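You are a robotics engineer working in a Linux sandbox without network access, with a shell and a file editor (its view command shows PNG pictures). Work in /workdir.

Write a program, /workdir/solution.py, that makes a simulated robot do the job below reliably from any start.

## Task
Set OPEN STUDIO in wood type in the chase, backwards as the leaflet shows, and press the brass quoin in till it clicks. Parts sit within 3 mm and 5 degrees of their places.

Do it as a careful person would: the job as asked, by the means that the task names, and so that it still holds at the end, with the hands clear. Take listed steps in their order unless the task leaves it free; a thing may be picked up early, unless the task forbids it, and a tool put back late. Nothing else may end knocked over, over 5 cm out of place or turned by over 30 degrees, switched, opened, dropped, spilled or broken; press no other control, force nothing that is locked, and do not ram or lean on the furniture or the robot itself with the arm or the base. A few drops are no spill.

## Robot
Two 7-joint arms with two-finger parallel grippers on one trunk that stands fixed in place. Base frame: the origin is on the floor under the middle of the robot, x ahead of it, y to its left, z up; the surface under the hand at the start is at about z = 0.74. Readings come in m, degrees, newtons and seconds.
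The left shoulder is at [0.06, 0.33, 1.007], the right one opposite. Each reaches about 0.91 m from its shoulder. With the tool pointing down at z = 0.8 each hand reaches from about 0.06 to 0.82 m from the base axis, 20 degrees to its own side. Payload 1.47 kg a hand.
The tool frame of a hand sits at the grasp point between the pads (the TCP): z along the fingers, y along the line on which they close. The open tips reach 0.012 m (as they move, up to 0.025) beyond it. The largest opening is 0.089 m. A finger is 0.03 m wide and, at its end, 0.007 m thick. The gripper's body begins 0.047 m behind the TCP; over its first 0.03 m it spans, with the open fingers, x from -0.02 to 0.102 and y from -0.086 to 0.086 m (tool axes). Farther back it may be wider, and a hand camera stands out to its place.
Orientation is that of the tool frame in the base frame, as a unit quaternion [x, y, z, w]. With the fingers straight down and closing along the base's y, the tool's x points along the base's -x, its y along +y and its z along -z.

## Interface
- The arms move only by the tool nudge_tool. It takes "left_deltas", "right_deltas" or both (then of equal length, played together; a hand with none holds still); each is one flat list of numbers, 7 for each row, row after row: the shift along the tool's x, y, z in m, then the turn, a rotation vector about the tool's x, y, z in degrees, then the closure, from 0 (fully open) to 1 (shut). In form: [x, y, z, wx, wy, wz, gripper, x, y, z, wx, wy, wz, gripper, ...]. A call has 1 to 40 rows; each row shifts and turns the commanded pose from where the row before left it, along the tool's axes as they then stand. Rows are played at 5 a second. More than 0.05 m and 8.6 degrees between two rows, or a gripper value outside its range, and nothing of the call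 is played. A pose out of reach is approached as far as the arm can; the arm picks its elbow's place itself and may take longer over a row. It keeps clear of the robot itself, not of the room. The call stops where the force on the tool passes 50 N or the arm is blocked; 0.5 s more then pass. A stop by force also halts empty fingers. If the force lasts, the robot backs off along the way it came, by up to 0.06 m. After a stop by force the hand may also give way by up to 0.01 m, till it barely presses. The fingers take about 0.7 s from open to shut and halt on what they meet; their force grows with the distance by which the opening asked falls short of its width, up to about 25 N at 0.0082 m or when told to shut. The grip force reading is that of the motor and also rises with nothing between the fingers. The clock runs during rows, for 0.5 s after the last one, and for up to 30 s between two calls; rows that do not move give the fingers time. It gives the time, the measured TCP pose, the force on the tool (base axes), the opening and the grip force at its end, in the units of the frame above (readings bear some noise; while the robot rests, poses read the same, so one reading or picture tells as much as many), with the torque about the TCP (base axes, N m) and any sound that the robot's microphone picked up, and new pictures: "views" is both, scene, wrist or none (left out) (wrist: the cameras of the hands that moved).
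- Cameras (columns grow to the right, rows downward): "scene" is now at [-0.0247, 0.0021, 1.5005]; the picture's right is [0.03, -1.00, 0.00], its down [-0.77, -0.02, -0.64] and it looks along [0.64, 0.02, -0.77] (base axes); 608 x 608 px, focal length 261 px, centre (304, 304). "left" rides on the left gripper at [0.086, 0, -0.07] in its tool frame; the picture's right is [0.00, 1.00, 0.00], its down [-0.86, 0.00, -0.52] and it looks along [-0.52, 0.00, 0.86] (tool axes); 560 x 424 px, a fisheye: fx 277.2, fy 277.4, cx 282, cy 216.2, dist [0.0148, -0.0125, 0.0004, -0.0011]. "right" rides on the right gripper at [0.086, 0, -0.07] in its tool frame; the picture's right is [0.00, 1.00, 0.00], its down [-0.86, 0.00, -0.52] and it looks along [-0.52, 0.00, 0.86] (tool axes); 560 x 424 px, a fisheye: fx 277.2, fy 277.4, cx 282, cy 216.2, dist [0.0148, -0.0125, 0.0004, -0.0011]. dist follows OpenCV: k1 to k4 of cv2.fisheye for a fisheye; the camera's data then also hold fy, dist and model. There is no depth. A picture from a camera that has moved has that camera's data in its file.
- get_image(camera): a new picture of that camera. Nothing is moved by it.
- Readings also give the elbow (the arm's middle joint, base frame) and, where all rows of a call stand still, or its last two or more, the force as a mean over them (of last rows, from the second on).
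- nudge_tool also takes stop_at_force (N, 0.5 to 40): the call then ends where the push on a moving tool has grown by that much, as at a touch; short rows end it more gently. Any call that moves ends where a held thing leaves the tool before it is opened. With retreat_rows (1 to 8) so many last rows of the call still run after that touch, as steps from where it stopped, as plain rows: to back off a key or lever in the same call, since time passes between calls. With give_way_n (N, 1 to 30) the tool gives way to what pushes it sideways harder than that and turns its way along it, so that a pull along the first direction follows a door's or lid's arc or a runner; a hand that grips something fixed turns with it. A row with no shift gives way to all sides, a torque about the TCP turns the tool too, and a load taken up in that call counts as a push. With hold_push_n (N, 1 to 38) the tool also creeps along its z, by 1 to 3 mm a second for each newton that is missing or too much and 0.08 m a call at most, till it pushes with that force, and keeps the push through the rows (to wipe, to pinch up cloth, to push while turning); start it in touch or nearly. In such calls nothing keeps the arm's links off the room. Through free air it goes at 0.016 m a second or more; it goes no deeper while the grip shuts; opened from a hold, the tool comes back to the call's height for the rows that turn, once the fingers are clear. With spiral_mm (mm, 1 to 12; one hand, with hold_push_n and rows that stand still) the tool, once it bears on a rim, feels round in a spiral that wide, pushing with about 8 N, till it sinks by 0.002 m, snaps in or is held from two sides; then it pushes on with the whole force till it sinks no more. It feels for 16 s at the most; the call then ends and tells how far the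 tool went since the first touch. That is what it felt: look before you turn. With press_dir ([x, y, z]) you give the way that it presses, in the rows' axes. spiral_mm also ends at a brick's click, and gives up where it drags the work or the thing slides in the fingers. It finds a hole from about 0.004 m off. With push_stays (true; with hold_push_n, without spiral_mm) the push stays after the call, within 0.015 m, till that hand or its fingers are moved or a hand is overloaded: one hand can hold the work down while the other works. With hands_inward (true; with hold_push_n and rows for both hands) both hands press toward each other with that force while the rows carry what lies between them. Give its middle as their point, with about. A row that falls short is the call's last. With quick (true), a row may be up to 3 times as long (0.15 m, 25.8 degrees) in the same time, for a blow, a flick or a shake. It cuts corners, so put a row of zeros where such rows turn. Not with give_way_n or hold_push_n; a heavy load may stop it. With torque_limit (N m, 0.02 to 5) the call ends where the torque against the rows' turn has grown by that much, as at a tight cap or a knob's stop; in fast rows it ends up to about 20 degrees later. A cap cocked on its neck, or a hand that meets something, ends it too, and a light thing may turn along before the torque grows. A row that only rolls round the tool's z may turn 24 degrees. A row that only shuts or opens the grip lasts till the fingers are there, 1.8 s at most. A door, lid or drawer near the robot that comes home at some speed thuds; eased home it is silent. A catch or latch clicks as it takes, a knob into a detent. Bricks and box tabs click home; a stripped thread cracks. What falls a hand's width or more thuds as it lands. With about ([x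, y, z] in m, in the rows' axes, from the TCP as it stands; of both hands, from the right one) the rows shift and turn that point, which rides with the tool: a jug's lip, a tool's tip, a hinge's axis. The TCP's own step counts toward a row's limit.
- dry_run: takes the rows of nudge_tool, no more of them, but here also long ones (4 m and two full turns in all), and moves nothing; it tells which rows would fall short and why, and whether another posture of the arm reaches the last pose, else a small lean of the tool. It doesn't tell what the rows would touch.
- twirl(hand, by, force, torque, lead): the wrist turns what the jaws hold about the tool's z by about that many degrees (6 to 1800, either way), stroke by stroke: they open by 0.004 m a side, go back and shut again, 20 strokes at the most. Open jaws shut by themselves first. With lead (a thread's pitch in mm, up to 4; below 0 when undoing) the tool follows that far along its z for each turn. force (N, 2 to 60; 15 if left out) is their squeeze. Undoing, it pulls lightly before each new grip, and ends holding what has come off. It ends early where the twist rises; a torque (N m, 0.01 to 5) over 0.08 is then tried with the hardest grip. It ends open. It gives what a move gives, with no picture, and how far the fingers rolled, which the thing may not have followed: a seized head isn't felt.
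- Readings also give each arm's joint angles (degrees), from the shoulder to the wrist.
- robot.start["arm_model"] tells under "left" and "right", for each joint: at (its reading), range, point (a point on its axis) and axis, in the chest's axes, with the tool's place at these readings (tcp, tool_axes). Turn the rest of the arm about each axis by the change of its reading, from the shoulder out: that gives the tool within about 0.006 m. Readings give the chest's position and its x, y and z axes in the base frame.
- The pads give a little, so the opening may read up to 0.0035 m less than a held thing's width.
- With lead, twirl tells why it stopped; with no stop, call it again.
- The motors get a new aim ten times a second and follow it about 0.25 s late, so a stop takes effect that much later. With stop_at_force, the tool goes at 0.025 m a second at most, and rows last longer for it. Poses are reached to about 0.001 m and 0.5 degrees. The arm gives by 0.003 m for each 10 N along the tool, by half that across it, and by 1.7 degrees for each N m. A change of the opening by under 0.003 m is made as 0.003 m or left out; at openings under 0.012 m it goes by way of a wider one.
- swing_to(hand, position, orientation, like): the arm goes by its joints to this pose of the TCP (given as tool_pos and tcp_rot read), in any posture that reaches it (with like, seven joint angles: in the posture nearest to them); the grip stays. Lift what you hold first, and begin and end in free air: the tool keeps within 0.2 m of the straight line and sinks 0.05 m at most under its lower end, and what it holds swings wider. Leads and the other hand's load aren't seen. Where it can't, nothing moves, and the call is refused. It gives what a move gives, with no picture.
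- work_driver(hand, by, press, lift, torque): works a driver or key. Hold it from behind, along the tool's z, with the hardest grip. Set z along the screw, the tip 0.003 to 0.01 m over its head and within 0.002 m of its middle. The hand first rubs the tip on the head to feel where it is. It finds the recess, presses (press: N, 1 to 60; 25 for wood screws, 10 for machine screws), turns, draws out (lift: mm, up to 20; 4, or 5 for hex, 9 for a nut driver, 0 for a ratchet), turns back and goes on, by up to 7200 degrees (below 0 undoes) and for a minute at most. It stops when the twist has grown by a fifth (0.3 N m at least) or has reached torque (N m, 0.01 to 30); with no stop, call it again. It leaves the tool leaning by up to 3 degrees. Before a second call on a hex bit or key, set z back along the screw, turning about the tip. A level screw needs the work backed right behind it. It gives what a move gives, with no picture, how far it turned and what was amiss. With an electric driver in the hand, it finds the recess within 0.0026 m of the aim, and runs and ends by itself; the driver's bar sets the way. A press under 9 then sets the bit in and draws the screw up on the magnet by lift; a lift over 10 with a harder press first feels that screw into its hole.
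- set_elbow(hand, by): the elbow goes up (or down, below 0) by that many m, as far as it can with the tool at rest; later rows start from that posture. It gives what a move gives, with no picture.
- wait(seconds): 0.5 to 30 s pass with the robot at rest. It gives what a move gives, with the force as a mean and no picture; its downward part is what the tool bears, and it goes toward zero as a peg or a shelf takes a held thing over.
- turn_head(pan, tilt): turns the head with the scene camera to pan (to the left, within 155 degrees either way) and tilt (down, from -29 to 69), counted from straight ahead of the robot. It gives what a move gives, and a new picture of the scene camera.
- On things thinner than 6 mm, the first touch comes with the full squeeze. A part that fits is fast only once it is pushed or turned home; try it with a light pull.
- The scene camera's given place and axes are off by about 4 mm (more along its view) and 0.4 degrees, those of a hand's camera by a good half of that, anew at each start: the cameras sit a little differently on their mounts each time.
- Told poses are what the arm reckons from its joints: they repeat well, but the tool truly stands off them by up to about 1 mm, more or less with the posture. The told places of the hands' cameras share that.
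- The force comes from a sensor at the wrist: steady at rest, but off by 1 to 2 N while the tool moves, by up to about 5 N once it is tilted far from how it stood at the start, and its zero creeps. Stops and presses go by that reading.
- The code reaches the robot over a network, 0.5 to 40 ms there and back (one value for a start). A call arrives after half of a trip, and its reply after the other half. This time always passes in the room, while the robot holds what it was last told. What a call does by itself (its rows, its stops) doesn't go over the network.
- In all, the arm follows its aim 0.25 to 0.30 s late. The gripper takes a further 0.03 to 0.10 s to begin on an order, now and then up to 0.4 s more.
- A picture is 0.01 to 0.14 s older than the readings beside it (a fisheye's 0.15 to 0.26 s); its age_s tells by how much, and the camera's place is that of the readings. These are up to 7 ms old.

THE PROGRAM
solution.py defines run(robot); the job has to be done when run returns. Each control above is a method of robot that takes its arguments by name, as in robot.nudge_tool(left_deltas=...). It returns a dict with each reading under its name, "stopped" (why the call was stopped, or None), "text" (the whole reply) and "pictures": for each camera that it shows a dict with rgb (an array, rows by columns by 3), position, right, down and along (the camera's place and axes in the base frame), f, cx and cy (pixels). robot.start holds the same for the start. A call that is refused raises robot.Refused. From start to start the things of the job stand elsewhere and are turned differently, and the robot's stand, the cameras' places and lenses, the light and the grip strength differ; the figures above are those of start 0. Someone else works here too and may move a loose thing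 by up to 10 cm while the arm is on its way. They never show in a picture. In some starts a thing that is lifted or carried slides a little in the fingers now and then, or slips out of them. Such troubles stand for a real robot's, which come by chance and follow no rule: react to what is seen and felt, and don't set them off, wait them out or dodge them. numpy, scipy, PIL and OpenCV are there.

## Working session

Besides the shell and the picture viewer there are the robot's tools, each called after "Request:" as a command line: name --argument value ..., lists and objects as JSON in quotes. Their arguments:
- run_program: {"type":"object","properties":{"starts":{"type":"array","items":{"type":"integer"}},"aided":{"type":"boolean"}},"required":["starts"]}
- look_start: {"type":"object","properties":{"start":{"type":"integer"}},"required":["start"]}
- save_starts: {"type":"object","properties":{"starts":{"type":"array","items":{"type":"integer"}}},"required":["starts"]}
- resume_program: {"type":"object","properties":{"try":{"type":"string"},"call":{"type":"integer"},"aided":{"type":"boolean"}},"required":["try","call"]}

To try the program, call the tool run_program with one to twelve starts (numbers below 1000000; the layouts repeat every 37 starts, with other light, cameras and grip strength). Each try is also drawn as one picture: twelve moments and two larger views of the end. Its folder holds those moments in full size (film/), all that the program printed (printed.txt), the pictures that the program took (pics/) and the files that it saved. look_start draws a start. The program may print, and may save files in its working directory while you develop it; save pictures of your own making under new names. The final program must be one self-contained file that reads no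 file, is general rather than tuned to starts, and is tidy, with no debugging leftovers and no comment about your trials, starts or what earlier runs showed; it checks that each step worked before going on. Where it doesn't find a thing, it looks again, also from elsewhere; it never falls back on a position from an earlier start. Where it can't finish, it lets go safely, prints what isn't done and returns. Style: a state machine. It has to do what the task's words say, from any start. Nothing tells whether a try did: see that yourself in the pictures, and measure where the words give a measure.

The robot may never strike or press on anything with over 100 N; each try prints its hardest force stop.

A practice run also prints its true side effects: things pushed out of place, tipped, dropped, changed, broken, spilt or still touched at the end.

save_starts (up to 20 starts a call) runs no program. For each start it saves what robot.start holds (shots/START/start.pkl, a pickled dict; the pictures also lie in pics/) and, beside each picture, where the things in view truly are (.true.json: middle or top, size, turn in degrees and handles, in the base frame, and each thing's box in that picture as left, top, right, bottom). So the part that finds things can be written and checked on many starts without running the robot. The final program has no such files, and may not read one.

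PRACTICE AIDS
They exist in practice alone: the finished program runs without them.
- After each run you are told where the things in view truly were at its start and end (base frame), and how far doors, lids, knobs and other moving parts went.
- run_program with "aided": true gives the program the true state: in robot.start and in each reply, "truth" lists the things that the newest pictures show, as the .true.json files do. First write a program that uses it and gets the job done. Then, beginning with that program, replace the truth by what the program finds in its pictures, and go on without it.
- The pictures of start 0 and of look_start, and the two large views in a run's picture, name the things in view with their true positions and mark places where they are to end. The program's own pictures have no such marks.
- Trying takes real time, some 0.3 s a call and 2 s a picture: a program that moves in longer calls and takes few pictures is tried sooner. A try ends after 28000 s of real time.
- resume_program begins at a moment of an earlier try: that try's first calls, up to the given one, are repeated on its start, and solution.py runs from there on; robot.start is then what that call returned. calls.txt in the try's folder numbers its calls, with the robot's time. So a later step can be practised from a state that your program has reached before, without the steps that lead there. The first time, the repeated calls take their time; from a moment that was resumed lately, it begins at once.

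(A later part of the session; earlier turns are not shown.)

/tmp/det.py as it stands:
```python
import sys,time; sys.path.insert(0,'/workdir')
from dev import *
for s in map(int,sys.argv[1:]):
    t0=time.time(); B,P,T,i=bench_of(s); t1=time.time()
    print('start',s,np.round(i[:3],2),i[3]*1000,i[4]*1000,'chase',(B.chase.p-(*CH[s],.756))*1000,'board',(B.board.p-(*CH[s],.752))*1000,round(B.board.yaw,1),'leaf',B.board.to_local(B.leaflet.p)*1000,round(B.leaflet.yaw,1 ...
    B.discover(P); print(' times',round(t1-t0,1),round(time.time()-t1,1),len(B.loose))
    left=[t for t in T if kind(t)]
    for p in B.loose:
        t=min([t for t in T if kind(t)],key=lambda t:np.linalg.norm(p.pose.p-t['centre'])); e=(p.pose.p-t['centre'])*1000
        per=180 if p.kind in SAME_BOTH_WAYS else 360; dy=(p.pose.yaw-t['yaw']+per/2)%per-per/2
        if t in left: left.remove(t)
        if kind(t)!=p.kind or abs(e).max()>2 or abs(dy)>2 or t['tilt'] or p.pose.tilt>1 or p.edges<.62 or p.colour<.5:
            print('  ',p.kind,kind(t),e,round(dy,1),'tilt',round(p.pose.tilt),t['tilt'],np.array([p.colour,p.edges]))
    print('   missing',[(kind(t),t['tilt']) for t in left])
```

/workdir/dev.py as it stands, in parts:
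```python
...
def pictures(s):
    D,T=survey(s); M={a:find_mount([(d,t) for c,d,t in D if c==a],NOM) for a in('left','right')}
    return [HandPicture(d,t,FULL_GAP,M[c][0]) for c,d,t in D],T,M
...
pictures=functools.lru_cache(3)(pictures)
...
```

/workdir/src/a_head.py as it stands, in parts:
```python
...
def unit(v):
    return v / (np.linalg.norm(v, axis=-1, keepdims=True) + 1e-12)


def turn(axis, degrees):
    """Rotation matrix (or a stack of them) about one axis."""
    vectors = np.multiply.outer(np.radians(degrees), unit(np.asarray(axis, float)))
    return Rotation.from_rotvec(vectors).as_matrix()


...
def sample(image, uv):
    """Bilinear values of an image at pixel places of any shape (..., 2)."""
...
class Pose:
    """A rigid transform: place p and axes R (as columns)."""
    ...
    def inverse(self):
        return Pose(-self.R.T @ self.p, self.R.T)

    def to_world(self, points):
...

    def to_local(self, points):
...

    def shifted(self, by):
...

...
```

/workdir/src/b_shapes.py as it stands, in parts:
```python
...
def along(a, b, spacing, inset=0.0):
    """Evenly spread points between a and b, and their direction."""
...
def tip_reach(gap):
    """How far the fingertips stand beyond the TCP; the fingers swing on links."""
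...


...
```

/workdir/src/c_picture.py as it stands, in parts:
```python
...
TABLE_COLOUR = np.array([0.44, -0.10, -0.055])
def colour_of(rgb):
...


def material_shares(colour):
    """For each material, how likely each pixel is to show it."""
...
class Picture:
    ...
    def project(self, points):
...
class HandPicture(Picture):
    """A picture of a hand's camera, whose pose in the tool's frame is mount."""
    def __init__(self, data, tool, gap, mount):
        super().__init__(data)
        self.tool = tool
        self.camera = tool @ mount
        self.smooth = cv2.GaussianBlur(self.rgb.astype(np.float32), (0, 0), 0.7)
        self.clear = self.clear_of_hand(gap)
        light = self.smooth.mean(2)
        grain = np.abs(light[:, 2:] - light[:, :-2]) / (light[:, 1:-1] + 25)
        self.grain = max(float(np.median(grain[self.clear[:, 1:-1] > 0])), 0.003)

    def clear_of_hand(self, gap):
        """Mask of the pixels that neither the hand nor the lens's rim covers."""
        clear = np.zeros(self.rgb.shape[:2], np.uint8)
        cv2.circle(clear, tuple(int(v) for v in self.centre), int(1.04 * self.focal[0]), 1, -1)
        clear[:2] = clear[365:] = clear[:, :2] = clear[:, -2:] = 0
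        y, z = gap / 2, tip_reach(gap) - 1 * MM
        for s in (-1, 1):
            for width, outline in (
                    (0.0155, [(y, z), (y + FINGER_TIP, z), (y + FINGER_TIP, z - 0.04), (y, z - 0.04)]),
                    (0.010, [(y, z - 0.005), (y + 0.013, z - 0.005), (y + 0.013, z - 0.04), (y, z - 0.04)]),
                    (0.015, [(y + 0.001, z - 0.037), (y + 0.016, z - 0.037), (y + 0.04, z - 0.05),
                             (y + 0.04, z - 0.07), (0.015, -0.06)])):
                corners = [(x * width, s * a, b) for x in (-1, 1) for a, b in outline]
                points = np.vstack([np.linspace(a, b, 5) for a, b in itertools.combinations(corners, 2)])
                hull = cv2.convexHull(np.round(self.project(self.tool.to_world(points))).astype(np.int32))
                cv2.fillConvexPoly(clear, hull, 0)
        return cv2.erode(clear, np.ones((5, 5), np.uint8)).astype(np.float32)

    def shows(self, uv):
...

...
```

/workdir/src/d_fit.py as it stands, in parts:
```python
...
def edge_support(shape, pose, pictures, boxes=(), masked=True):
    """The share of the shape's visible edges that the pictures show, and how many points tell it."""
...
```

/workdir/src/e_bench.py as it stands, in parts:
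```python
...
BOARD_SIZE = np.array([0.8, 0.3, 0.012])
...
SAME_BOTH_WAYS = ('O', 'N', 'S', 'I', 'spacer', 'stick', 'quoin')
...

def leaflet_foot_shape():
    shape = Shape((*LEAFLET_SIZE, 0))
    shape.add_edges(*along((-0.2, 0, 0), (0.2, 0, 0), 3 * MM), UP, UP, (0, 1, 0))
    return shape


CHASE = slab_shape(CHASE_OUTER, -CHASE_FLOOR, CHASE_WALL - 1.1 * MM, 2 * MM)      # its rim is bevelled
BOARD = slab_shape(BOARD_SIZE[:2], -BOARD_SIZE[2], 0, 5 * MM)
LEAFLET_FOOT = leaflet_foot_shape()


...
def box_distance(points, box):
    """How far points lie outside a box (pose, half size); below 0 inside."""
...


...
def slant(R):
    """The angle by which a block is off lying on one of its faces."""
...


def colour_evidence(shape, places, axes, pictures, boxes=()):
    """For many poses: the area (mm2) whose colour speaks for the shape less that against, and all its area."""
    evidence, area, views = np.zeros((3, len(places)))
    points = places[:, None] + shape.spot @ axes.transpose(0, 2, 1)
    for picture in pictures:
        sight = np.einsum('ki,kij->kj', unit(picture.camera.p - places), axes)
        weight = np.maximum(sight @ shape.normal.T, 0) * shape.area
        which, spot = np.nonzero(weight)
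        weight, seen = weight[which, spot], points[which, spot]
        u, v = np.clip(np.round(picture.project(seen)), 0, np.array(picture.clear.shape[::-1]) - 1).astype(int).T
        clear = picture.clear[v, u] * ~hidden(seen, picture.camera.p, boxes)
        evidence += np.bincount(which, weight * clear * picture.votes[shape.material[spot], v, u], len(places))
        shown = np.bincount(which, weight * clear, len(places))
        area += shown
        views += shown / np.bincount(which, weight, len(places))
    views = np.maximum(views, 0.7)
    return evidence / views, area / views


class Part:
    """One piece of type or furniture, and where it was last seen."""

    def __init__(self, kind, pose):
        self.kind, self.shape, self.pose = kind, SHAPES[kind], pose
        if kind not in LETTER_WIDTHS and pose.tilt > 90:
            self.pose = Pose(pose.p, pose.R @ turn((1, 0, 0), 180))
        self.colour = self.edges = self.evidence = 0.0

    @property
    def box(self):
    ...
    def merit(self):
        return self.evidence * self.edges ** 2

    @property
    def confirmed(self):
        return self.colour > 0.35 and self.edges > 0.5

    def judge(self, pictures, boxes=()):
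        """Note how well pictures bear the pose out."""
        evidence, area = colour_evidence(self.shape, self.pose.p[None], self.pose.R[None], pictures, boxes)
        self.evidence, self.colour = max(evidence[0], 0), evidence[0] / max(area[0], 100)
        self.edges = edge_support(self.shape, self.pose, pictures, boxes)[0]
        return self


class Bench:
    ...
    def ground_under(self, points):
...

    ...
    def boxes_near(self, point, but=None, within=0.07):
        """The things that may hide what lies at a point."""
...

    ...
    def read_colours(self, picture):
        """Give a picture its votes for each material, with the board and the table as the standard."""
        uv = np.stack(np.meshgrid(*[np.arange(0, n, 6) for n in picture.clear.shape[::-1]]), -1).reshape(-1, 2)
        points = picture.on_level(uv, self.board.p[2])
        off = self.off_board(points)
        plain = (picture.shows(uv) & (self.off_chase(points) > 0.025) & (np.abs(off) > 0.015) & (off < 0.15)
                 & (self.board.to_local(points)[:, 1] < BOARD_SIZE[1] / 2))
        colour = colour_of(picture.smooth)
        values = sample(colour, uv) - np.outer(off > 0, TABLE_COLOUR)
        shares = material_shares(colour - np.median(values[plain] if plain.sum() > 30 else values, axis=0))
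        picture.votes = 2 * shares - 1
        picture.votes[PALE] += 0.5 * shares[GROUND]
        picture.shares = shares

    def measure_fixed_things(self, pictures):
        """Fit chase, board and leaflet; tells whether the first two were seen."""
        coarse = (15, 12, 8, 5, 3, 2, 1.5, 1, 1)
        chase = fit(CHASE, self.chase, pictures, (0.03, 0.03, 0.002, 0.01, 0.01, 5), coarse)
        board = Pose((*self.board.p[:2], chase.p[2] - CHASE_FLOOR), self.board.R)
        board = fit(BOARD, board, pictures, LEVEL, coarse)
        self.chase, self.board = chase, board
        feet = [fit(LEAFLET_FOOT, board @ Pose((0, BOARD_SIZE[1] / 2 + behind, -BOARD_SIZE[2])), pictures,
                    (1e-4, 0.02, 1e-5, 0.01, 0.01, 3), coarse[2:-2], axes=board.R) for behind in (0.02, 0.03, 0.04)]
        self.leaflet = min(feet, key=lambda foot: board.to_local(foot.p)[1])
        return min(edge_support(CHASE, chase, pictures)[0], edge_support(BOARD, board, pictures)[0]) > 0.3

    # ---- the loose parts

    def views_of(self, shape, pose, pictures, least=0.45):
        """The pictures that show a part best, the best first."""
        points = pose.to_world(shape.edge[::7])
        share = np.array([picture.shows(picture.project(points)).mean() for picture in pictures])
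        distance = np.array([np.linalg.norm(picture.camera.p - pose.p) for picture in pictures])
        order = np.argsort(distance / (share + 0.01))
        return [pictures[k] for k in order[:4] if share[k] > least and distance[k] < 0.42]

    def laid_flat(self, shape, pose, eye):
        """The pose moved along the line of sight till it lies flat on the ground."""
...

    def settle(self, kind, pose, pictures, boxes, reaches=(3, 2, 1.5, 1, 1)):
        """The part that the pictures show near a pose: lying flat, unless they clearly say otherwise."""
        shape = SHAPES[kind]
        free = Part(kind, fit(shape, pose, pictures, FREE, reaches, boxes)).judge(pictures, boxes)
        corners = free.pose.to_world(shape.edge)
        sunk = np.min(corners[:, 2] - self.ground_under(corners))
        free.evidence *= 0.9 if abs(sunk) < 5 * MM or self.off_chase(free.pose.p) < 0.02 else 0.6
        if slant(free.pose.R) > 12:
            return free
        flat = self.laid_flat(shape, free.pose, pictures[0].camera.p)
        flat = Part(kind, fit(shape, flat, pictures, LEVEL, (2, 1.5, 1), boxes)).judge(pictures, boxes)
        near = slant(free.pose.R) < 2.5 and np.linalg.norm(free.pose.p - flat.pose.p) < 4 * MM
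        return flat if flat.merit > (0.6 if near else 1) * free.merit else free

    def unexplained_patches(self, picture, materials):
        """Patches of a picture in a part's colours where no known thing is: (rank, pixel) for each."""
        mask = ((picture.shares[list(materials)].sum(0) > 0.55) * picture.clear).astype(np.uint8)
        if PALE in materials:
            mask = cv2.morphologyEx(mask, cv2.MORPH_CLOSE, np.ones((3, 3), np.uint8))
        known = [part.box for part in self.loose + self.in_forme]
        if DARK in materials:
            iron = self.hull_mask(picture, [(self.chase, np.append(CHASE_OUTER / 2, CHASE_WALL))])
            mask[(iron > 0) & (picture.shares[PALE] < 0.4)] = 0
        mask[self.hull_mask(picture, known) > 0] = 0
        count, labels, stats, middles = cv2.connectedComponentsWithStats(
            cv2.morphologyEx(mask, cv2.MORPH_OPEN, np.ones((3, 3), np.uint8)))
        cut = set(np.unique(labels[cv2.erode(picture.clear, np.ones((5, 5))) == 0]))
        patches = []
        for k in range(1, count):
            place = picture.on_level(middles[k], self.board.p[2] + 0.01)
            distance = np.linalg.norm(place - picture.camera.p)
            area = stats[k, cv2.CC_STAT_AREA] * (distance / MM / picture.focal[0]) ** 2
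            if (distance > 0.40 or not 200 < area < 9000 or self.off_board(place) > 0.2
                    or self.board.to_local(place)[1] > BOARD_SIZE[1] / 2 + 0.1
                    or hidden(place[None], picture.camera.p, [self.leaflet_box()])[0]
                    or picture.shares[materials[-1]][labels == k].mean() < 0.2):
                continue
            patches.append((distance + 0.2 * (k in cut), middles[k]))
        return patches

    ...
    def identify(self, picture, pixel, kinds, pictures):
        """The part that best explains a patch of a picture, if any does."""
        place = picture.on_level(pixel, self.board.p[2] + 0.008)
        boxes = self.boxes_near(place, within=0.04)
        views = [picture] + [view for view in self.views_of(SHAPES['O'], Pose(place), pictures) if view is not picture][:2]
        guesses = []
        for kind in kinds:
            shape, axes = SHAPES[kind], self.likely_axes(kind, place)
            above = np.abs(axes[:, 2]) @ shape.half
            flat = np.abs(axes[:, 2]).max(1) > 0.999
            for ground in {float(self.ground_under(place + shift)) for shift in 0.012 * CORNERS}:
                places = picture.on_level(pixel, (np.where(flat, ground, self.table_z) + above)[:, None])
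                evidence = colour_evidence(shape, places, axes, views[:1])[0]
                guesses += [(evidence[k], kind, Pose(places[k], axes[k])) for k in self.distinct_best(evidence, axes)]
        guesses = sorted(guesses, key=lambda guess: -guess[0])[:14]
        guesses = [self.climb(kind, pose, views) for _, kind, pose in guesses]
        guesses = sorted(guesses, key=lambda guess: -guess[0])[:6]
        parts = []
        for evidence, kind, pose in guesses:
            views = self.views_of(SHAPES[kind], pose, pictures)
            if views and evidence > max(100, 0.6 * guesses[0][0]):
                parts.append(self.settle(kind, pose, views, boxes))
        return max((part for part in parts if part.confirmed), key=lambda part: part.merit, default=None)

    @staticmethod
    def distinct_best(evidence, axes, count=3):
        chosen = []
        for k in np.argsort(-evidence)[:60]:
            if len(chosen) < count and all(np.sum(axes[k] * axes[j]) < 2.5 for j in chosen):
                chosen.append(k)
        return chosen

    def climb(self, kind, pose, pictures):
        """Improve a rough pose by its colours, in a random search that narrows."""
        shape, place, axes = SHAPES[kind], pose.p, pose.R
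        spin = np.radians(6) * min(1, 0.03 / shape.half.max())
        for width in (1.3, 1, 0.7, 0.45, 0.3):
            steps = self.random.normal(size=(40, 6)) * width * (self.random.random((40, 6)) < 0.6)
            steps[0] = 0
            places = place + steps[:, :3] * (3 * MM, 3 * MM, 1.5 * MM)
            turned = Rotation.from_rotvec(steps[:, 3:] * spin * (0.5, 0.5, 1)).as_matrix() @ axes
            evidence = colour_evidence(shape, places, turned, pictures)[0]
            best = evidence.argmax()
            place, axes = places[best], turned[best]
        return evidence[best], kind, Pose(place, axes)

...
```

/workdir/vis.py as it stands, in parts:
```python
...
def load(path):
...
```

```bash
cd /workdir && python3 - <<'EOF'
s=open('src/e_bench.py').read()
i=s.index("def leaflet_foot_shape"); j=s.index("CHASE = slab_shape")
s=s[:i]+s[j:]
s=s.replace("LEAFLET_FOOT = leaflet_foot_shape()\n","")
i=s.index("        feet = [fit(LEAFLET_FOOT"); j=s.index("    # ---- the loose parts")
s=s[:i]+'''        for picture in pictures:
            self.read_colours(picture)
        self.measure_leaflet(pictures)
        return min(edge_support(CHASE, chase, pictures)[0], edge_support(BOARD, board, pictures)[0]) > 0.3

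    def measure_leaflet(self, pictures):
        """Find the leaflet's foot: where white paper begins behind the board, on the left and on the right."""
        depths = BOARD_SIZE[1] / 2 + np.arange(0.012, 0.15, 0.002)
        feet = []
        for side in (-1, 1):
            grid = np.stack(np.meshgrid(side * np.linspace(0.03, 0.17, 30), depths, [-BOARD_SIZE[2]]), -1)[:, :, 0]
            points = self.board.to_world(grid)
            white, seen = np.zeros((2, len(depths)))
            for picture in pictures:
                uv = picture.project(points)
                shown = picture.shows(uv) & (np.linalg.norm(points - picture.camera.p, axis=-1) < 0.36)
                white += np.sum(shown & (sample(picture.warmth, uv) < -0.4), 1)
                seen += shown.sum(1)
            feet.append(depths[np.argmax(white > 0.4 * seen + 2)])
        yaw = np.clip(np.degrees((feet[1] - feet[0]) / 0.2), -3, 3)
        self.leaflet = self.board @ Pose((0, min(np.mean(feet), min(feet) + 0.005), -BOARD_SIZE[2]), turn(UP, yaw))

'''+s[j:]
s=s.replace('''        shares = material_shares(colour - np.median(values[plain] if plain.sum() > 30 else values, axis=0))
        picture.votes = 2 * shares - 1
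        picture.votes[PALE] += 0.5 * shares[GROUND]
        picture.shares = shares
''','''        picture.take_standard(np.median(values[plain] if plain.sum() > 30 else values, axis=0))
''').replace('''        colour = colour_of(picture.smooth)
        values = sample(colour, uv) - np.outer(off > 0, TABLE_COLOUR)''','''        values = colour_of(sample(picture.smooth, uv)) - np.outer(off > 0, TABLE_COLOUR)''')
s=s.replace('''                parts.append(self.settle(kind, pose, views, boxes))
        return max((part for part in parts if part.confirmed), key=lambda part: part.merit, default=None)
''','''                parts.append(self.settle(kind, pose, views, boxes))
        if not parts:
            return None
        part = self.best_reading(max(parts, key=lambda part: part.merit), boxes)
        return part if part.confirmed else None

    def best_reading(self, part, boxes):
        """The part, or what else might lie in its place: another letter, or the block on another face."""
        pose, views = part.pose, part.views
        if part.kind not in LETTER_WIDTHS:
            long_axis = np.eye(3)[part.shape.half.argmax()]
            others = [(part.kind, pose @ Pose((0, 0, 0), turn(long_axis, 90)))]
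        else:
            others = [(kind, pose @ Pose((0, 0, 0), turn(UP, yaw))) for kind in LETTER_WIDTHS
                      for yaw in (0, 180)[:1 if kind in SAME_BOTH_WAYS else 2]]
            others = sorted(others, key=lambda other: -Part(*other).judge(views, boxes).evidence)[:4]
        return max([part] + [self.settle(*other, views, boxes) for other in others], key=lambda part: part.merit)
''')
s=s.replace('''            places = place + steps[:, :3] * (3 * MM, 3 * MM, 1.5 * MM)
''','''            places = place + (steps[:, :3] * (1.5 * MM + 0.1 * shape.half)) @ axes.T * (1, 1, 0.6)
''').replace("for width in (1.3, 1, 0.7, 0.45, 0.3):","for width in (1.3, 1.1, 0.9, 0.7, 0.5, 0.3):")
s=s.replace('''        self.colour = self.edges = self.evidence = 0.0
''','''        self.colour = self.edges = self.evidence = 0.0
        self.views = []
''').replace('''        return self.evidence * self.edges ** 2
''','''        doubt = 0.7 if self.kind == 'quoin' and self.pose.tilt > 45 else 1      # its slit shows only lengthwise
        return doubt * self.evidence * self.edges ** 2
''').replace('''        self.edges = edge_support(self.shape, self.pose, pictures, boxes)[0]
''','''        self.edges = edge_support(self.shape, self.pose, pictures, boxes)[0]
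        self.views = pictures
''').replace("return self.colour > 0.35 and self.edges > 0.5","return self.colour > 0.25 and self.edges > 0.45")
open('src/e_bench.py','w').write(s)
c=open('src/c_picture.py').read()
c=c.replace('''    def clear_of_hand(self, gap):''','''    def take_standard(self, board_colour):
        """Sort the pixels into materials, given the colour that the board has in this picture."""
        colour = (colour_of(self.smooth) - board_colour).astype(np.float32)
        self.warmth = colour[..., 1] + colour[..., 2]
        self.shares = material_shares(colour)
        self.votes = 2 * self.shares[:GROUND] - 1
        self.votes[PALE] += 0.5 * self.shares[GROUND]

    def clear_of_hand(self, gap):''').replace('''        self.grain = max(float(np.median(grain[self.clear[:, 1:-1] > 0])), 0.003)
''','''        self.grain = max(float(np.median(grain[self.clear[:, 1:-1] > 0])), 0.003)
        self.warmth = self.shares = self.votes = None
''')
open('src/c_picture.py','w').write(c)
EOF
sed -i '/for p in P: B.read_colours(p)/d' dev.py; sed -i "s/or t\['tilt'\] or p.pose.tilt>1 or p.edges<.62 or p.colour<.5/or abs(p.pose.tilt-t['tilt'])>1.5 or p.edges<.56 or p.colour<.4/; s/np.round(i\[:3\],2),i\[3\]\*1000,i\[4\]\*1000,//" /tmp/det.py
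python3 /tmp/det.py 1 5 14 8 9 > /tmp/o1 2>&1 & python3 /tmp/det.py 11 12 15 17 3 > /tmp/o2 2>&1; wait; cat /tmp/o1 /tmp/o2; python3 -c "
import pickle
s=pickle.load(open('shots/5/start.pkl','rb')); print([k for k in s]); print(s['arm_model']['right'])"; cat runs/005_start0/calls.txt | head -20; grep -n -i -m5 'stop' runs/00[345]_start0/printed.txt | cut -c1-400
```

```text
start 1 chase [-0.37 -0.22 -0.38] board [64.79 -0.21 -0.38] -90.1 leaf [  0. 180. -12.] -89.0
 times 16.5 15.8 15
   spacer spacer [-0.44 -0.15 -0.38] -13.4 tilt 90 90 [0.83 0.84]
   missing []
start 5 chase [0.62 0.28 0.17] board [65.52  0.43  0.16] -90.0 leaf [ -0. 178. -12.] -90.0
 times 10.4 14.6 15
   missing []
start 14 chase [-0.35  0.29 -0.06] board [64.37  0.42 -0.06] -90.1 leaf [ -0. 182. -12.] -87.8
 times 9.7 17.0 15
   T S [ 0.4  -0.35  0.44] -46.7 tilt 90 90 [0.83 0.77]
   missing []
start 8 chase [ 1.31  0.01 -0.1 ] board [66.45 -0.29 -0.1 ] -90.1 leaf [  0. 181. -12.] -88.4
 times 5.4 16.1 15
   P P [ 4.92  1.53 -0.33] -1.1 tilt 20 0 [0.47 0.53]
   stick stick [-0.48 -0.2   3.27] -0.2 tilt 2 0 [0.91 0.84]
   missing []
start 9 chase [-0.51  0.17 -0.37] board [63.21  0.03 -0.37] -89.9 leaf [  0. 185. -12.] -89.3
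 times 5.0 15.6 15
   quoin quoin [-0.44  0.06 -0.37] 0.3 tilt 0 0 [0.41 0.55]
   missing []
start 11 chase [-1.11 -0.05  0.82] board [62.2   1.36  0.82] -89.9 leaf [  0. 187. -12.] -90.5
 times 16.7 15.9 15
   quoin quoin [-0.87  0.37  0.82] -0.1 tilt 0 0 [0.55 0.55]
   missing []
start 12 chase [-0.04  0.09 -0.14] board [64.65  0.72 -0.15] -90.1 leaf [ -0. 185. -12.] -90.6
 times 10.5 15.9 15
   missing []
start 15 chase [-0.08 -0.15 -0.2 ] board [64.68  0.44 -0.21] -90.2 leaf [ -0. 190. -12.] -90.2
 times 9.9 16.2 15
   missing []
start 17 chase [-0.94 -0.09  0.46] board [62.72  0.35  0.46] -90.0 leaf [ -0. 186. -12.] -90.0
 times 5.4 17.2 15
   missing []
start 3 chase [ 0.41  0.06 -1.12] board [64.9   0.04 -1.12] -90.1 leaf [ -0. 176. -12.] -91.2
 times 5.0 16.3 15
   missing []
['stopped', 'text', 'time', 'left_tool_pos', 'left_tcp_rot', 'left_contact_force', 'left_ft_torque', 'left_finger_gap', 'left_gripper_force', 'left_joint angles', 'left_elbow', 'right_tool_pos', 'right_tcp_rot', 'right_contact_force', 'right_ft_torque', 'right_finger_gap', 'right_gripper_force', 'right_joint angles', 'right_elbow', 'chest position', 'chest axes', 'head pan, tilt', 'pictures', 'arm_model']
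{'at': [54.78, -10.58, -25.47, 116.46, -4.73, 73.15, -148.96], 'range': [[-175.0, 175.0], [-116.0, 118.0], [-175.0, 175.0], [-3.0, 181.0], [-175.0, 175.0], [-95.0, 178.0], [-175.0, 175.0]], 'point': [[0.06, -0.33, 0.0], [0.06, -0.33, 0.0], [0.029, -0.374, 0.288], [0.0743, -0.3489, 0.2967], [0.3776, -0.1737, 0.2715], [0.3776, -0.1737, 0.2715], [0.4427, -0.1345, 0.1745]], 'axis': [[0.0, 0.0, 1.0], [-0.8169, 0.5768, 0.0], [-0.1059, -0.15, 0.983], [-0.4937, 0.866, 0.079], [0.8199, 0.4938, -0.2895], [-0.5159, 0.8566, 0.0], [0.0003, 0.0002, -1.0]], 'slides': [False, False, False, False, False, False, False], 'tcp': [0.4428, -0.1345, 0.0247], 'tool_axes': [[-1.0, -0.0003, -0.0003], [-0.0003, 1.0, 0.0002], [0.0003, 0.0002, -1.0]]}
1 2.2 s nudge_tool
2 4.3 s swing_to
3 7.5 s nudge_tool
4 11.3 s nudge_tool
5 14.4 s nudge_tool
6 17.6 s nudge_tool
7 20.6 s nudge_tool
8 23.6 s nudge_tool
9 26.6 s nudge_tool
10 29.1 s nudge_tool
11 32.1 s nudge_tool
12 33.1 s nudge_tool
13 36.2 s nudge_tool
14 38.4 s nudge_tool
15 39.4 s wait
16 39.5 s get_image
17 40.5 s nudge_tool
18 41.5 s nudge_tool
19 42.5 s wait
20 42.5 s get_image
runs/004_start0/printed.txt:2:{'stopped': None, 'text': 'right hand would fall short: row 3 (row 3: the arm is stretched; short by 0.113 m and 0.0 degrees; no clear posture reaches the last pose from here)', 'right hand would fall short': 'row 3 (row 3: the arm is stretched; short by 0.113 m and 0.0 degrees; no clear posture reaches the last pose from here)'}
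runs/004_start0/printed.txt:74:right at [ 0.5896 -0.0199  0.7809] err [-0.4  0.1 20.9] ang 0.23 F [0.0, 0.2, 1.1] gap 0.0 stopped in row 23 (right hand): the force on the tool changed by as much as was asked; the commanded pose now lies on the row's line, as far along as the tool got t 49.3 J [-18.8, 89.3, 92.3, 85.7, -89.4, 92.2, -113.1]
runs/004_start0/printed.txt:125:right at [ 0.5896 -0.0567  0.7909] err [-0.4  1.3 30.9] ang 0.32 F [0.1, 0.0, 0.8] gap 0.0 stopped in row 14 (right hand): the force on the tool changed by as much as was asked; the commanded pose now lies on the row's line, as far along as the tool got t 56.3 J [-24.7, 88.2, 92.8, 90.4, -88.1, 93.1, -114.3]
runs/004_start0/printed.txt:175:right at [ 0.5904 -0.1207  0.7768] err [ 0.4 -0.7 16.8] ang 0.41 F [0.3, 0.1, 0.6] gap 0.0 stopped in row 26 (right hand): the force on the tool changed by as much as was asked; the commanded pose now lies on the row's line, as far along as the tool got t 65.8 J [-35.6, 89.0, 91.5, 98.2, -88.8, 91.0, -117.3]
runs/005_start0/printed.txt:24:r [ 5.353e-01 -7.000e-04  7.844e-01] e [ 0.3 -0.7  6.4] 0.2 F [-0.1, 0.2, 0.8] gap 0.0 20.0 stopped in row 25 (right hand): the force on the tool changed by as mu t 65.1 J [ 48  35 -15 102  12  45 -63] {'stopped in row 25 (right hand)': "the force on the tool changed by as much as was asked; the commanded pose now lies on the row's line, as far along as the tool got"
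runs/005_start0/printed.txt:26:r [ 5.902e-01 -1.000e-04  7.806e-01] e [ 0.2 -0.1  2.6] 0.3 F [0.0, 0.2, 0.8] gap 0.0 18.8 stopped in row 18 (right hand): the force on the tool changed by as mu t 70.7 J [ 42  43 -14  87  12  51 -65] {'stopped in row 18 (right hand)': "the force on the tool changed by as much as was asked; the commanded pose now lies on the row's line, as far along as the tool got"}
runs/005_start0/printed.txt:28:r [ 6.506e-01 -1.000e-04  7.838e-01] e [-9.4 -0.1 -0.2] 0.3 F [-0.5, 0.1, 0.1] gap 0.0 19.8 stopped in row 16 (right hand): the force on the tool changed by as mu t 75.7 J [ 37  54 -12  67  12  60 -67] {'stopped in row 16 (right hand)': "the force on the tool changed by as much as was asked; the commanded pose now lies on the row's line, as far along as the tool got"
```

```bash
cd /workdir && python3 - <<'EOF'
s=open('src/e_bench.py').read()
i=s.index("    def settle(self"); j=s.index("    def unexplained_patches")
s=s[:i]+'''    def could_rest(self, part):
        """Whether a slanting part has a step or another part to lean on."""
        points = part.pose.to_world(part.shape.edge)
        ground = self.ground_under(points)
        if any(box_distance(points, other.box).min() < 3 * MM for other in self.loose + self.in_forme
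               if np.linalg.norm(other.pose.p - part.pose.p) > 0.012):
            return True
        return np.ptp(ground) > 3 * MM and abs(np.min(points[:, 2] - ground)) < 5 * MM

    def settle(self, kind, pose, pictures, boxes, reaches=(3, 2, 1.5, 1, 1)):
        """The part that the pictures show near a pose: lying flat, unless they clearly say otherwise."""
        shape = SHAPES[kind]
        free = Part(kind, fit(shape, pose, pictures, FREE, reaches, boxes)).judge(pictures, boxes)
        free.evidence *= 0.9 if self.could_rest(free) else 0.6
        flats = [self.laid_flat(shape, start, pictures[0].camera.p) for start in (free.pose, pose)]
        if np.linalg.norm(flats[0].p - flats[1].p) < 1.5 * MM:
            del flats[1]
        flat = max((Part(kind, fit(shape, start, pictures, LEVEL, reaches[1:], boxes)).judge(pictures, boxes)
                    for start in flats), key=lambda part: part.merit)
        near = slant(free.pose.R) < 2.5 and np.linalg.norm(free.pose.p - flat.pose.p) < 2.5 * MM
        return flat if flat.merit > (0.7 if near else 1) * free.merit else free

'''+s[j:]
s+='''
    def forget_missing(self, pictures):
        """Drop the loose parts that new pictures should show and don't."""
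        for part in list(self.loose):
            views = [view for view in self.views_of(part.shape, part.pose, pictures, least=0.7)
                     if np.linalg.norm(view.camera.p - part.pose.p) < 0.33]
            boxes = self.boxes_near(part.pose.p, but=part)
            if views and Part(part.kind, part.pose).judge(views, boxes).colour < -0.1:
                self.loose.remove(part)

    def look_closer(self, part, picture):
        """Measure a loose part anew in a close picture. Gives the part as now known, or None if it's gone."""
        self.loose.remove(part)
        boxes = self.boxes_near(part.pose.p)
        seen = self.best_reading(self.settle(part.kind, part.pose, [picture], boxes), boxes)
        if slant(seen.pose.R) > 1 and np.linalg.norm(seen.pose.p - part.pose.p) < 5 * MM:
            together = self.settle(seen.kind, seen.pose, [picture] + part.views[:3], boxes)
            if Part(together.kind, together.pose).judge([picture], boxes).edges > 0.8 * seen.edges:
                seen = together
        if seen.colour < 0.4 or seen.edges < 0.5:
            return None
        self.loose.append(seen)
        return seen

    def follow_chase(self, picture, boxes=()):
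        """Measure the chase anew, since it may slide; what is set in it goes along. Tells whether it was seen."""
        boxes = [part.box for part in self.in_forme + self.loose] + list(boxes)
        for reaches in ((2.5, 1.5, 1, 1), (10, 7, 5, 3, 2, 1, 1)):
            chase = fit(CHASE, self.chase, [picture], (0.005, 0.005, 1e-5, 0.01, 0.01, 2), reaches, boxes)
            support, count = edge_support(CHASE, chase, [picture], boxes)
            if support > 0.5 and count > 60:
                self.move_chase(chase)
                return True
        return False

    def move_chase(self, chase):
        for part in self.in_forme:
            part.pose = chase @ self.chase.inverse() @ part.pose
        self.chase = chase


def find_in_hand(kind, expected, picture):
    """The held part, which may have slid and turned between the pads."""
    shape, axes = SHAPES[kind], picture.tool.R
    slides = np.array(list(itertools.product(np.arange(-9, 10, 3) * MM, np.arange(-3, 13, 3) * MM, range(-32, 33, 8))))
    slides[:, 2] *= min(1, 0.03 / shape.half.max())
    places = expected.p + slides[:, :2] @ axes[:, ::2].T
    turned = turn(axes[:, 1], slides[:, 2]) @ expected.R
    evidence = colour_evidence(shape, places, turned, [picture])[0]
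    starts = [expected] + [Pose(places[k], turned[k]) for k in np.argsort(-evidence)[:3]]
    parts = [Part(kind, fit(shape, start, [picture], (0.01, 3e-4, 0.01, 1, 20, 1), (2.5, 2, 1.5, 1, 0.7), axes=axes))
             .judge([picture]) for start in starts]
    parts[0].evidence *= 1.1
    return max(parts, key=lambda part: part.merit)
'''
open('src/e_bench.py','w').write(s)
EOF
cat > src/f_arm.py <<'EOF'


# ---------------------------------------------------------------- the arms

FINGERS_DOWN = np.diag([-1.0, 1.0, -1.0])
LONGEST_STRETCH = 0.634
CAMERA_MOUNT = Pose((0.0856, 0, -0.069), turn((0, 1, 0), -31.15) @ turn(UP, 90))


def tool_axes(yaw, lean=0.0, roll=0.0):
    """Tool axes; yaw is where its camera looks, and lean tips the fingers that way."""
    return Rotation.from_euler('ZYX', [yaw, -lean, roll], degrees=True).as_matrix() @ FINGERS_DOWN


def tool_angles(R):
    return Rotation.from_matrix(R @ FINGERS_DOWN).as_euler('ZYX', degrees=True) * (1, -1, 1)


def hand_boxes(inner, outer):
    """Middles and half sizes (tool frame) of boxes round the hand, as its fingers go between two openings."""
    tip, y = tip_reach(inner), outer / 2
    spans = [((-0.017, -y - 0.03, -0.047), (0.017, y + 0.03, tip - PAD_LENGTH)),
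             ((-0.025, -0.091, -0.077), (0.107, 0.091, -0.042)),
             ((-0.048, -0.080, -0.150), (0.120, 0.080, -0.077)),
             ((-0.055, -0.055, -0.300), (0.055, 0.055, -0.150))]
    for s in (-1, 1):
        spans += [((-FINGER_WIDTH / 2, s * inner / 2, tip - PAD_LENGTH), (FINGER_WIDTH / 2, s * (y + FINGER_TIP), tip)),
                  ((-0.009, s * inner / 2, tip - PAD_LENGTH), (0.009, s * (y + FINGER_BACK), tip - 6 * MM))]
    low, high = np.array(spans).transpose(1, 0, 2)
    return (low + high) / 2, np.abs(high - low) / 2


def clearance(places, axes, hand, boxes):
    """For many poses of the tool, at least how far the hand's boxes stay from the given ones."""
    middles, halves = hand
    least = np.full(len(places), np.inf)
    for pose, half in boxes:
        relative = axes.transpose(0, 2, 1) @ pose.R
        apart = np.einsum('ni,nij->nj', pose.p - places, axes)[:, None] - middles
        by_hand = np.abs(apart) - halves - (np.abs(relative) @ half)[:, None]
        by_box = np.abs(apart @ relative) - half - halves @ np.abs(relative)
        least = np.minimum(least, np.maximum(by_hand, by_box).max(2).min(1))
    return least


def lowest(places, axes, hand):
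    """The height of the hand's lowest point."""
    middles, halves = hand
    return places[..., 2] + (axes[..., 2, :] @ middles.T - np.abs(axes[..., 2, :]) @ halves.T).min(-1)


def stacked(poses):
    return np.array([pose.p for pose in poses]), np.array([pose.R for pose in poses])


def line(start, end, step):
    """Poses from start (left out) to end, no more than a step or 4 degrees apart."""
    spin = Rotation.from_matrix(end.R @ start.R.T).as_rotvec()
    count = int(max(np.linalg.norm(end.p - start.p) / step, np.degrees(np.linalg.norm(spin)) / 4)) + 1
    return [Pose(start.p + t * (end.p - start.p), Rotation.from_rotvec(t * spin).as_matrix() @ start.R)
            for t in np.arange(1, count + 1) / count]


class Arm:
    """One arm: its readings, what it can reach, and its moves."""

    def __init__(self, robot, name):
        self.robot, self.name = robot, name
        self.side = 1 if name == 'left' else -1
        self.shoulder = np.array(robot.start['chest position']) + (0.06, 0.33 * self.side, 0)
        place = self.shoulder + (0.30, 0.12 * self.side, 0.043)
        self.rest = Pose(place, tool_axes(self.bearing(place) + 60 * self.side))
        self.mount = CAMERA_MOUNT
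        self.closure = 0.0
        self.read(robot.start)

    def read(self, reply):
        self.reply = reply
        self.pose = Pose(reply[self.name + '_tool_pos'], Rotation.from_quat(reply[self.name + '_tcp_rot']).as_matrix())
        self.gap = reply[self.name + '_finger_gap']
        self.roll = reply[self.name + '_joint angles'][6]

    def bearing(self, place):
        return np.degrees(np.arctan2(place[1] - self.shoulder[1], place[0] - self.shoulder[0]))

    def stretch(self, places, axes):
        """The distance from shoulder to wrist, and the angle that the last joint has left to its stop."""
        back = np.einsum('...i,...ij->...j', self.shoulder - places, axes) + (0, 0, 0.247)
        across = np.hypot(back[..., 0], back[..., 1])
        return np.hypot(back[..., 2], across - 0.076), np.degrees(np.arccos(back[..., 0] / across))

    def strain(self, places, axes):
        """A cost for holding the tool at poses; infinite beyond reach."""
        stretch, spare = self.stretch(places, axes)
        cost = 25 * np.maximum(stretch - 0.59, 0) + 10 * np.maximum(0.26 - stretch, 0) + 0.03 * np.maximum(35 - spare, 0)
        return np.where((stretch < LONGEST_STRETCH) & (stretch > 0.17) & (spare > 14), cost, np.inf)

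    def angles_at(self, pose):
        """The tool's angles, with the yaw counted as the last joint has to turn for it."""
        angles, bearing = tool_angles(pose.R), self.bearing(pose.p)
        if pose is self.pose:
            angles[0] += 360 * round((bearing + self.side * (self.roll + 180) - angles[0]) / 360)
        else:
            angles[0] = bearing + self.side * (self.side * (angles[0] - bearing) % 360)
        return angles

    def route(self, start, end, hand, floor, wall):
        """Poses from start to end that keep the hand above a floor and off a box, turning nearer in if need be."""
        first, last = self.angles_at(start), self.angles_at(end)
        routes = []
        for pull in (0, 0.04, 0.08, 0.13, 0.2):
            inward = [p - pull * unit((p - self.shoulder) * (1, 0.4, 0)) for p in (start.p, end.p)]
            stops = [(start.p, first), (inward[0], first), (inward[1], last), (end.p, last)]
            poses = []
            for (p, a), (q, b) in zip(stops, stops[1:]):
                count = int(np.ceil(max(np.linalg.norm(q - p) / 0.04, np.abs(b - a).sum() / 8) - 1e-6))
                poses += [Pose(p + t * (q - p), tool_axes(*(a + t * (b - a)))) for t in np.arange(1, count + 1) / count]
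            poses = [pose.shifted(UP * max(0, floor - lowest(pose.p, pose.R, hand))) for pose in poses[:-1]] + [end]
            places, axes = stacked(poses)
            fault = (max(min(0.02, clearance(*stacked([start, end]), hand, [wall]).min() - 0.002)
                         - clearance(places, axes, hand, [wall]).min(), 0)
                     + max(self.stretch(places, axes)[0].max() - LONGEST_STRETCH - 0.002, 0))
            routes.append((fault, pull, poses))
            if fault == 0:
                break
        return min(routes, key=lambda route: route[:2])[2]

    def rows(self, poses, split=True):
        """The rows that take the tool from where it is through the poses."""
        rows, here = [], self.pose
        for pose in poses:
            far = np.linalg.norm(pose.p - here.p) > 0.049 or np.trace(here.R.T @ pose.R) < 2.979
            for there in line(here, pose, 0.04) if far and split else [pose]:
                spin = Rotation.from_matrix(here.R.T @ there.R).as_rotvec(degrees=True)
                rows.append([float(v) for v in (*here.to_local(there.p), *spin, self.closure)])
                here = there
        return rows

    def can_follow(self, poses):
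        """Whether the robot reckons that the arm can go through the poses."""
        every = -(-len(poses) // 38)
        rows = self.rows(poses[every - 1:-1:every] + poses[-1:], split=False)
        try:
            return 'fall short' not in self.robot.dry_run(**{self.name + '_deltas': sum(rows, [])})['text']
        except self.robot.Refused:
            return True

    def follow(self, poses, opening=None, look=False, **options):
        """Go through the poses. Tells whether the move ran to its end."""
        if opening is not None:
            self.closure = float(np.clip(1 - opening / FULL_GAP, 0, 1))
        if look:
            before = poses[-2] if len(poses) > 1 else self.pose
            poses = poses[:-1] + [Pose(0.25 * before.p + 0.75 * poses[-1].p, poses[-1].R)] + poses[-1:] * 3
        rows = self.rows(poses)
        while rows:
            now, rows = rows[:40], rows[40:]
            self.read(self.robot.nudge_tool(**{self.name + '_deltas': sum(now, [])},
                                            views='wrist' if look and not rows else 'none', **options))
            if self.reply['stopped']:
                return False
        return True

    def set_fingers(self, opening):
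        self.closure = float(np.clip(1 - opening / FULL_GAP, 0, 1))
        self.read(self.robot.nudge_tool(**{self.name + '_deltas': [0.0] * 6 + [self.closure]}, views='none'))

    def feel(self, shift, step, force):
        """Shift the tool in short rows till it meets something. Tells whether it did."""
        return not self.follow(line(self.pose, self.pose.shifted(shift), step), stop_at_force=force)

    def swing_to_rest(self):
        """Go to the resting place with the elbow up, whatever the posture was."""
        self.read(self.robot.swing_to(hand=self.name, position=self.rest.p.tolist(),
                                      orientation=Rotation.from_matrix(self.rest.R).as_quat().tolist(),
                                      like=[-self.side * float(self.bearing(self.rest.p)), -30, 0, 130, 0, 70, -120]))

    def picture(self, gap=None):
        """The picture that came with the last move."""
        if self.name not in self.reply.get('pictures', {}):
            self.follow([self.pose], look=True)
        return HandPicture(self.reply['pictures'][self.name], self.pose, gap or self.gap, self.mount)
EOF
python3 - <<'EOF'
import sys; sys.path.insert(0,'/workdir')
from dev import *
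exec(open('/workdir/src/f_arm.py').read())
print(CAMERA_MOUNT.R-NOM.R)
import pickle
for s in (0,5,7): 
    st=pickle.load(open(f'/workdir/shots/{s}/start.pkl','rb')); print(st['chest position'],st['chest axes'],st['head pan, tilt'])
EOF
cat runs/007_start1/printed.txt | head -20
```

```text
[[ 0. -0.  0.]
 [ 0.  0.  0.]
 [ 0.  0.  0.]]
[-0.0001, -0.0001, 1.007] [[1.0, 0.0, 0.0], [0.0, 1.0, 0.0], [0.0, 0.0, 1.0]] [1.6, 50.5]
[-0.0, -0.0001, 1.0069] [[1.0, 0.0, 0.0], [0.0, 1.0, 0.0], [0.0, 0.0, 1.0]] [-3.3, 50.0]
[-0.0001, -0.0, 1.0068] [[1.0, 0.0004, 0.0], [-0.0004, 1.0, 0.0], [0.0, 0.0, 1.0]] [-10.5, 52.7]
52.06160497665405
```

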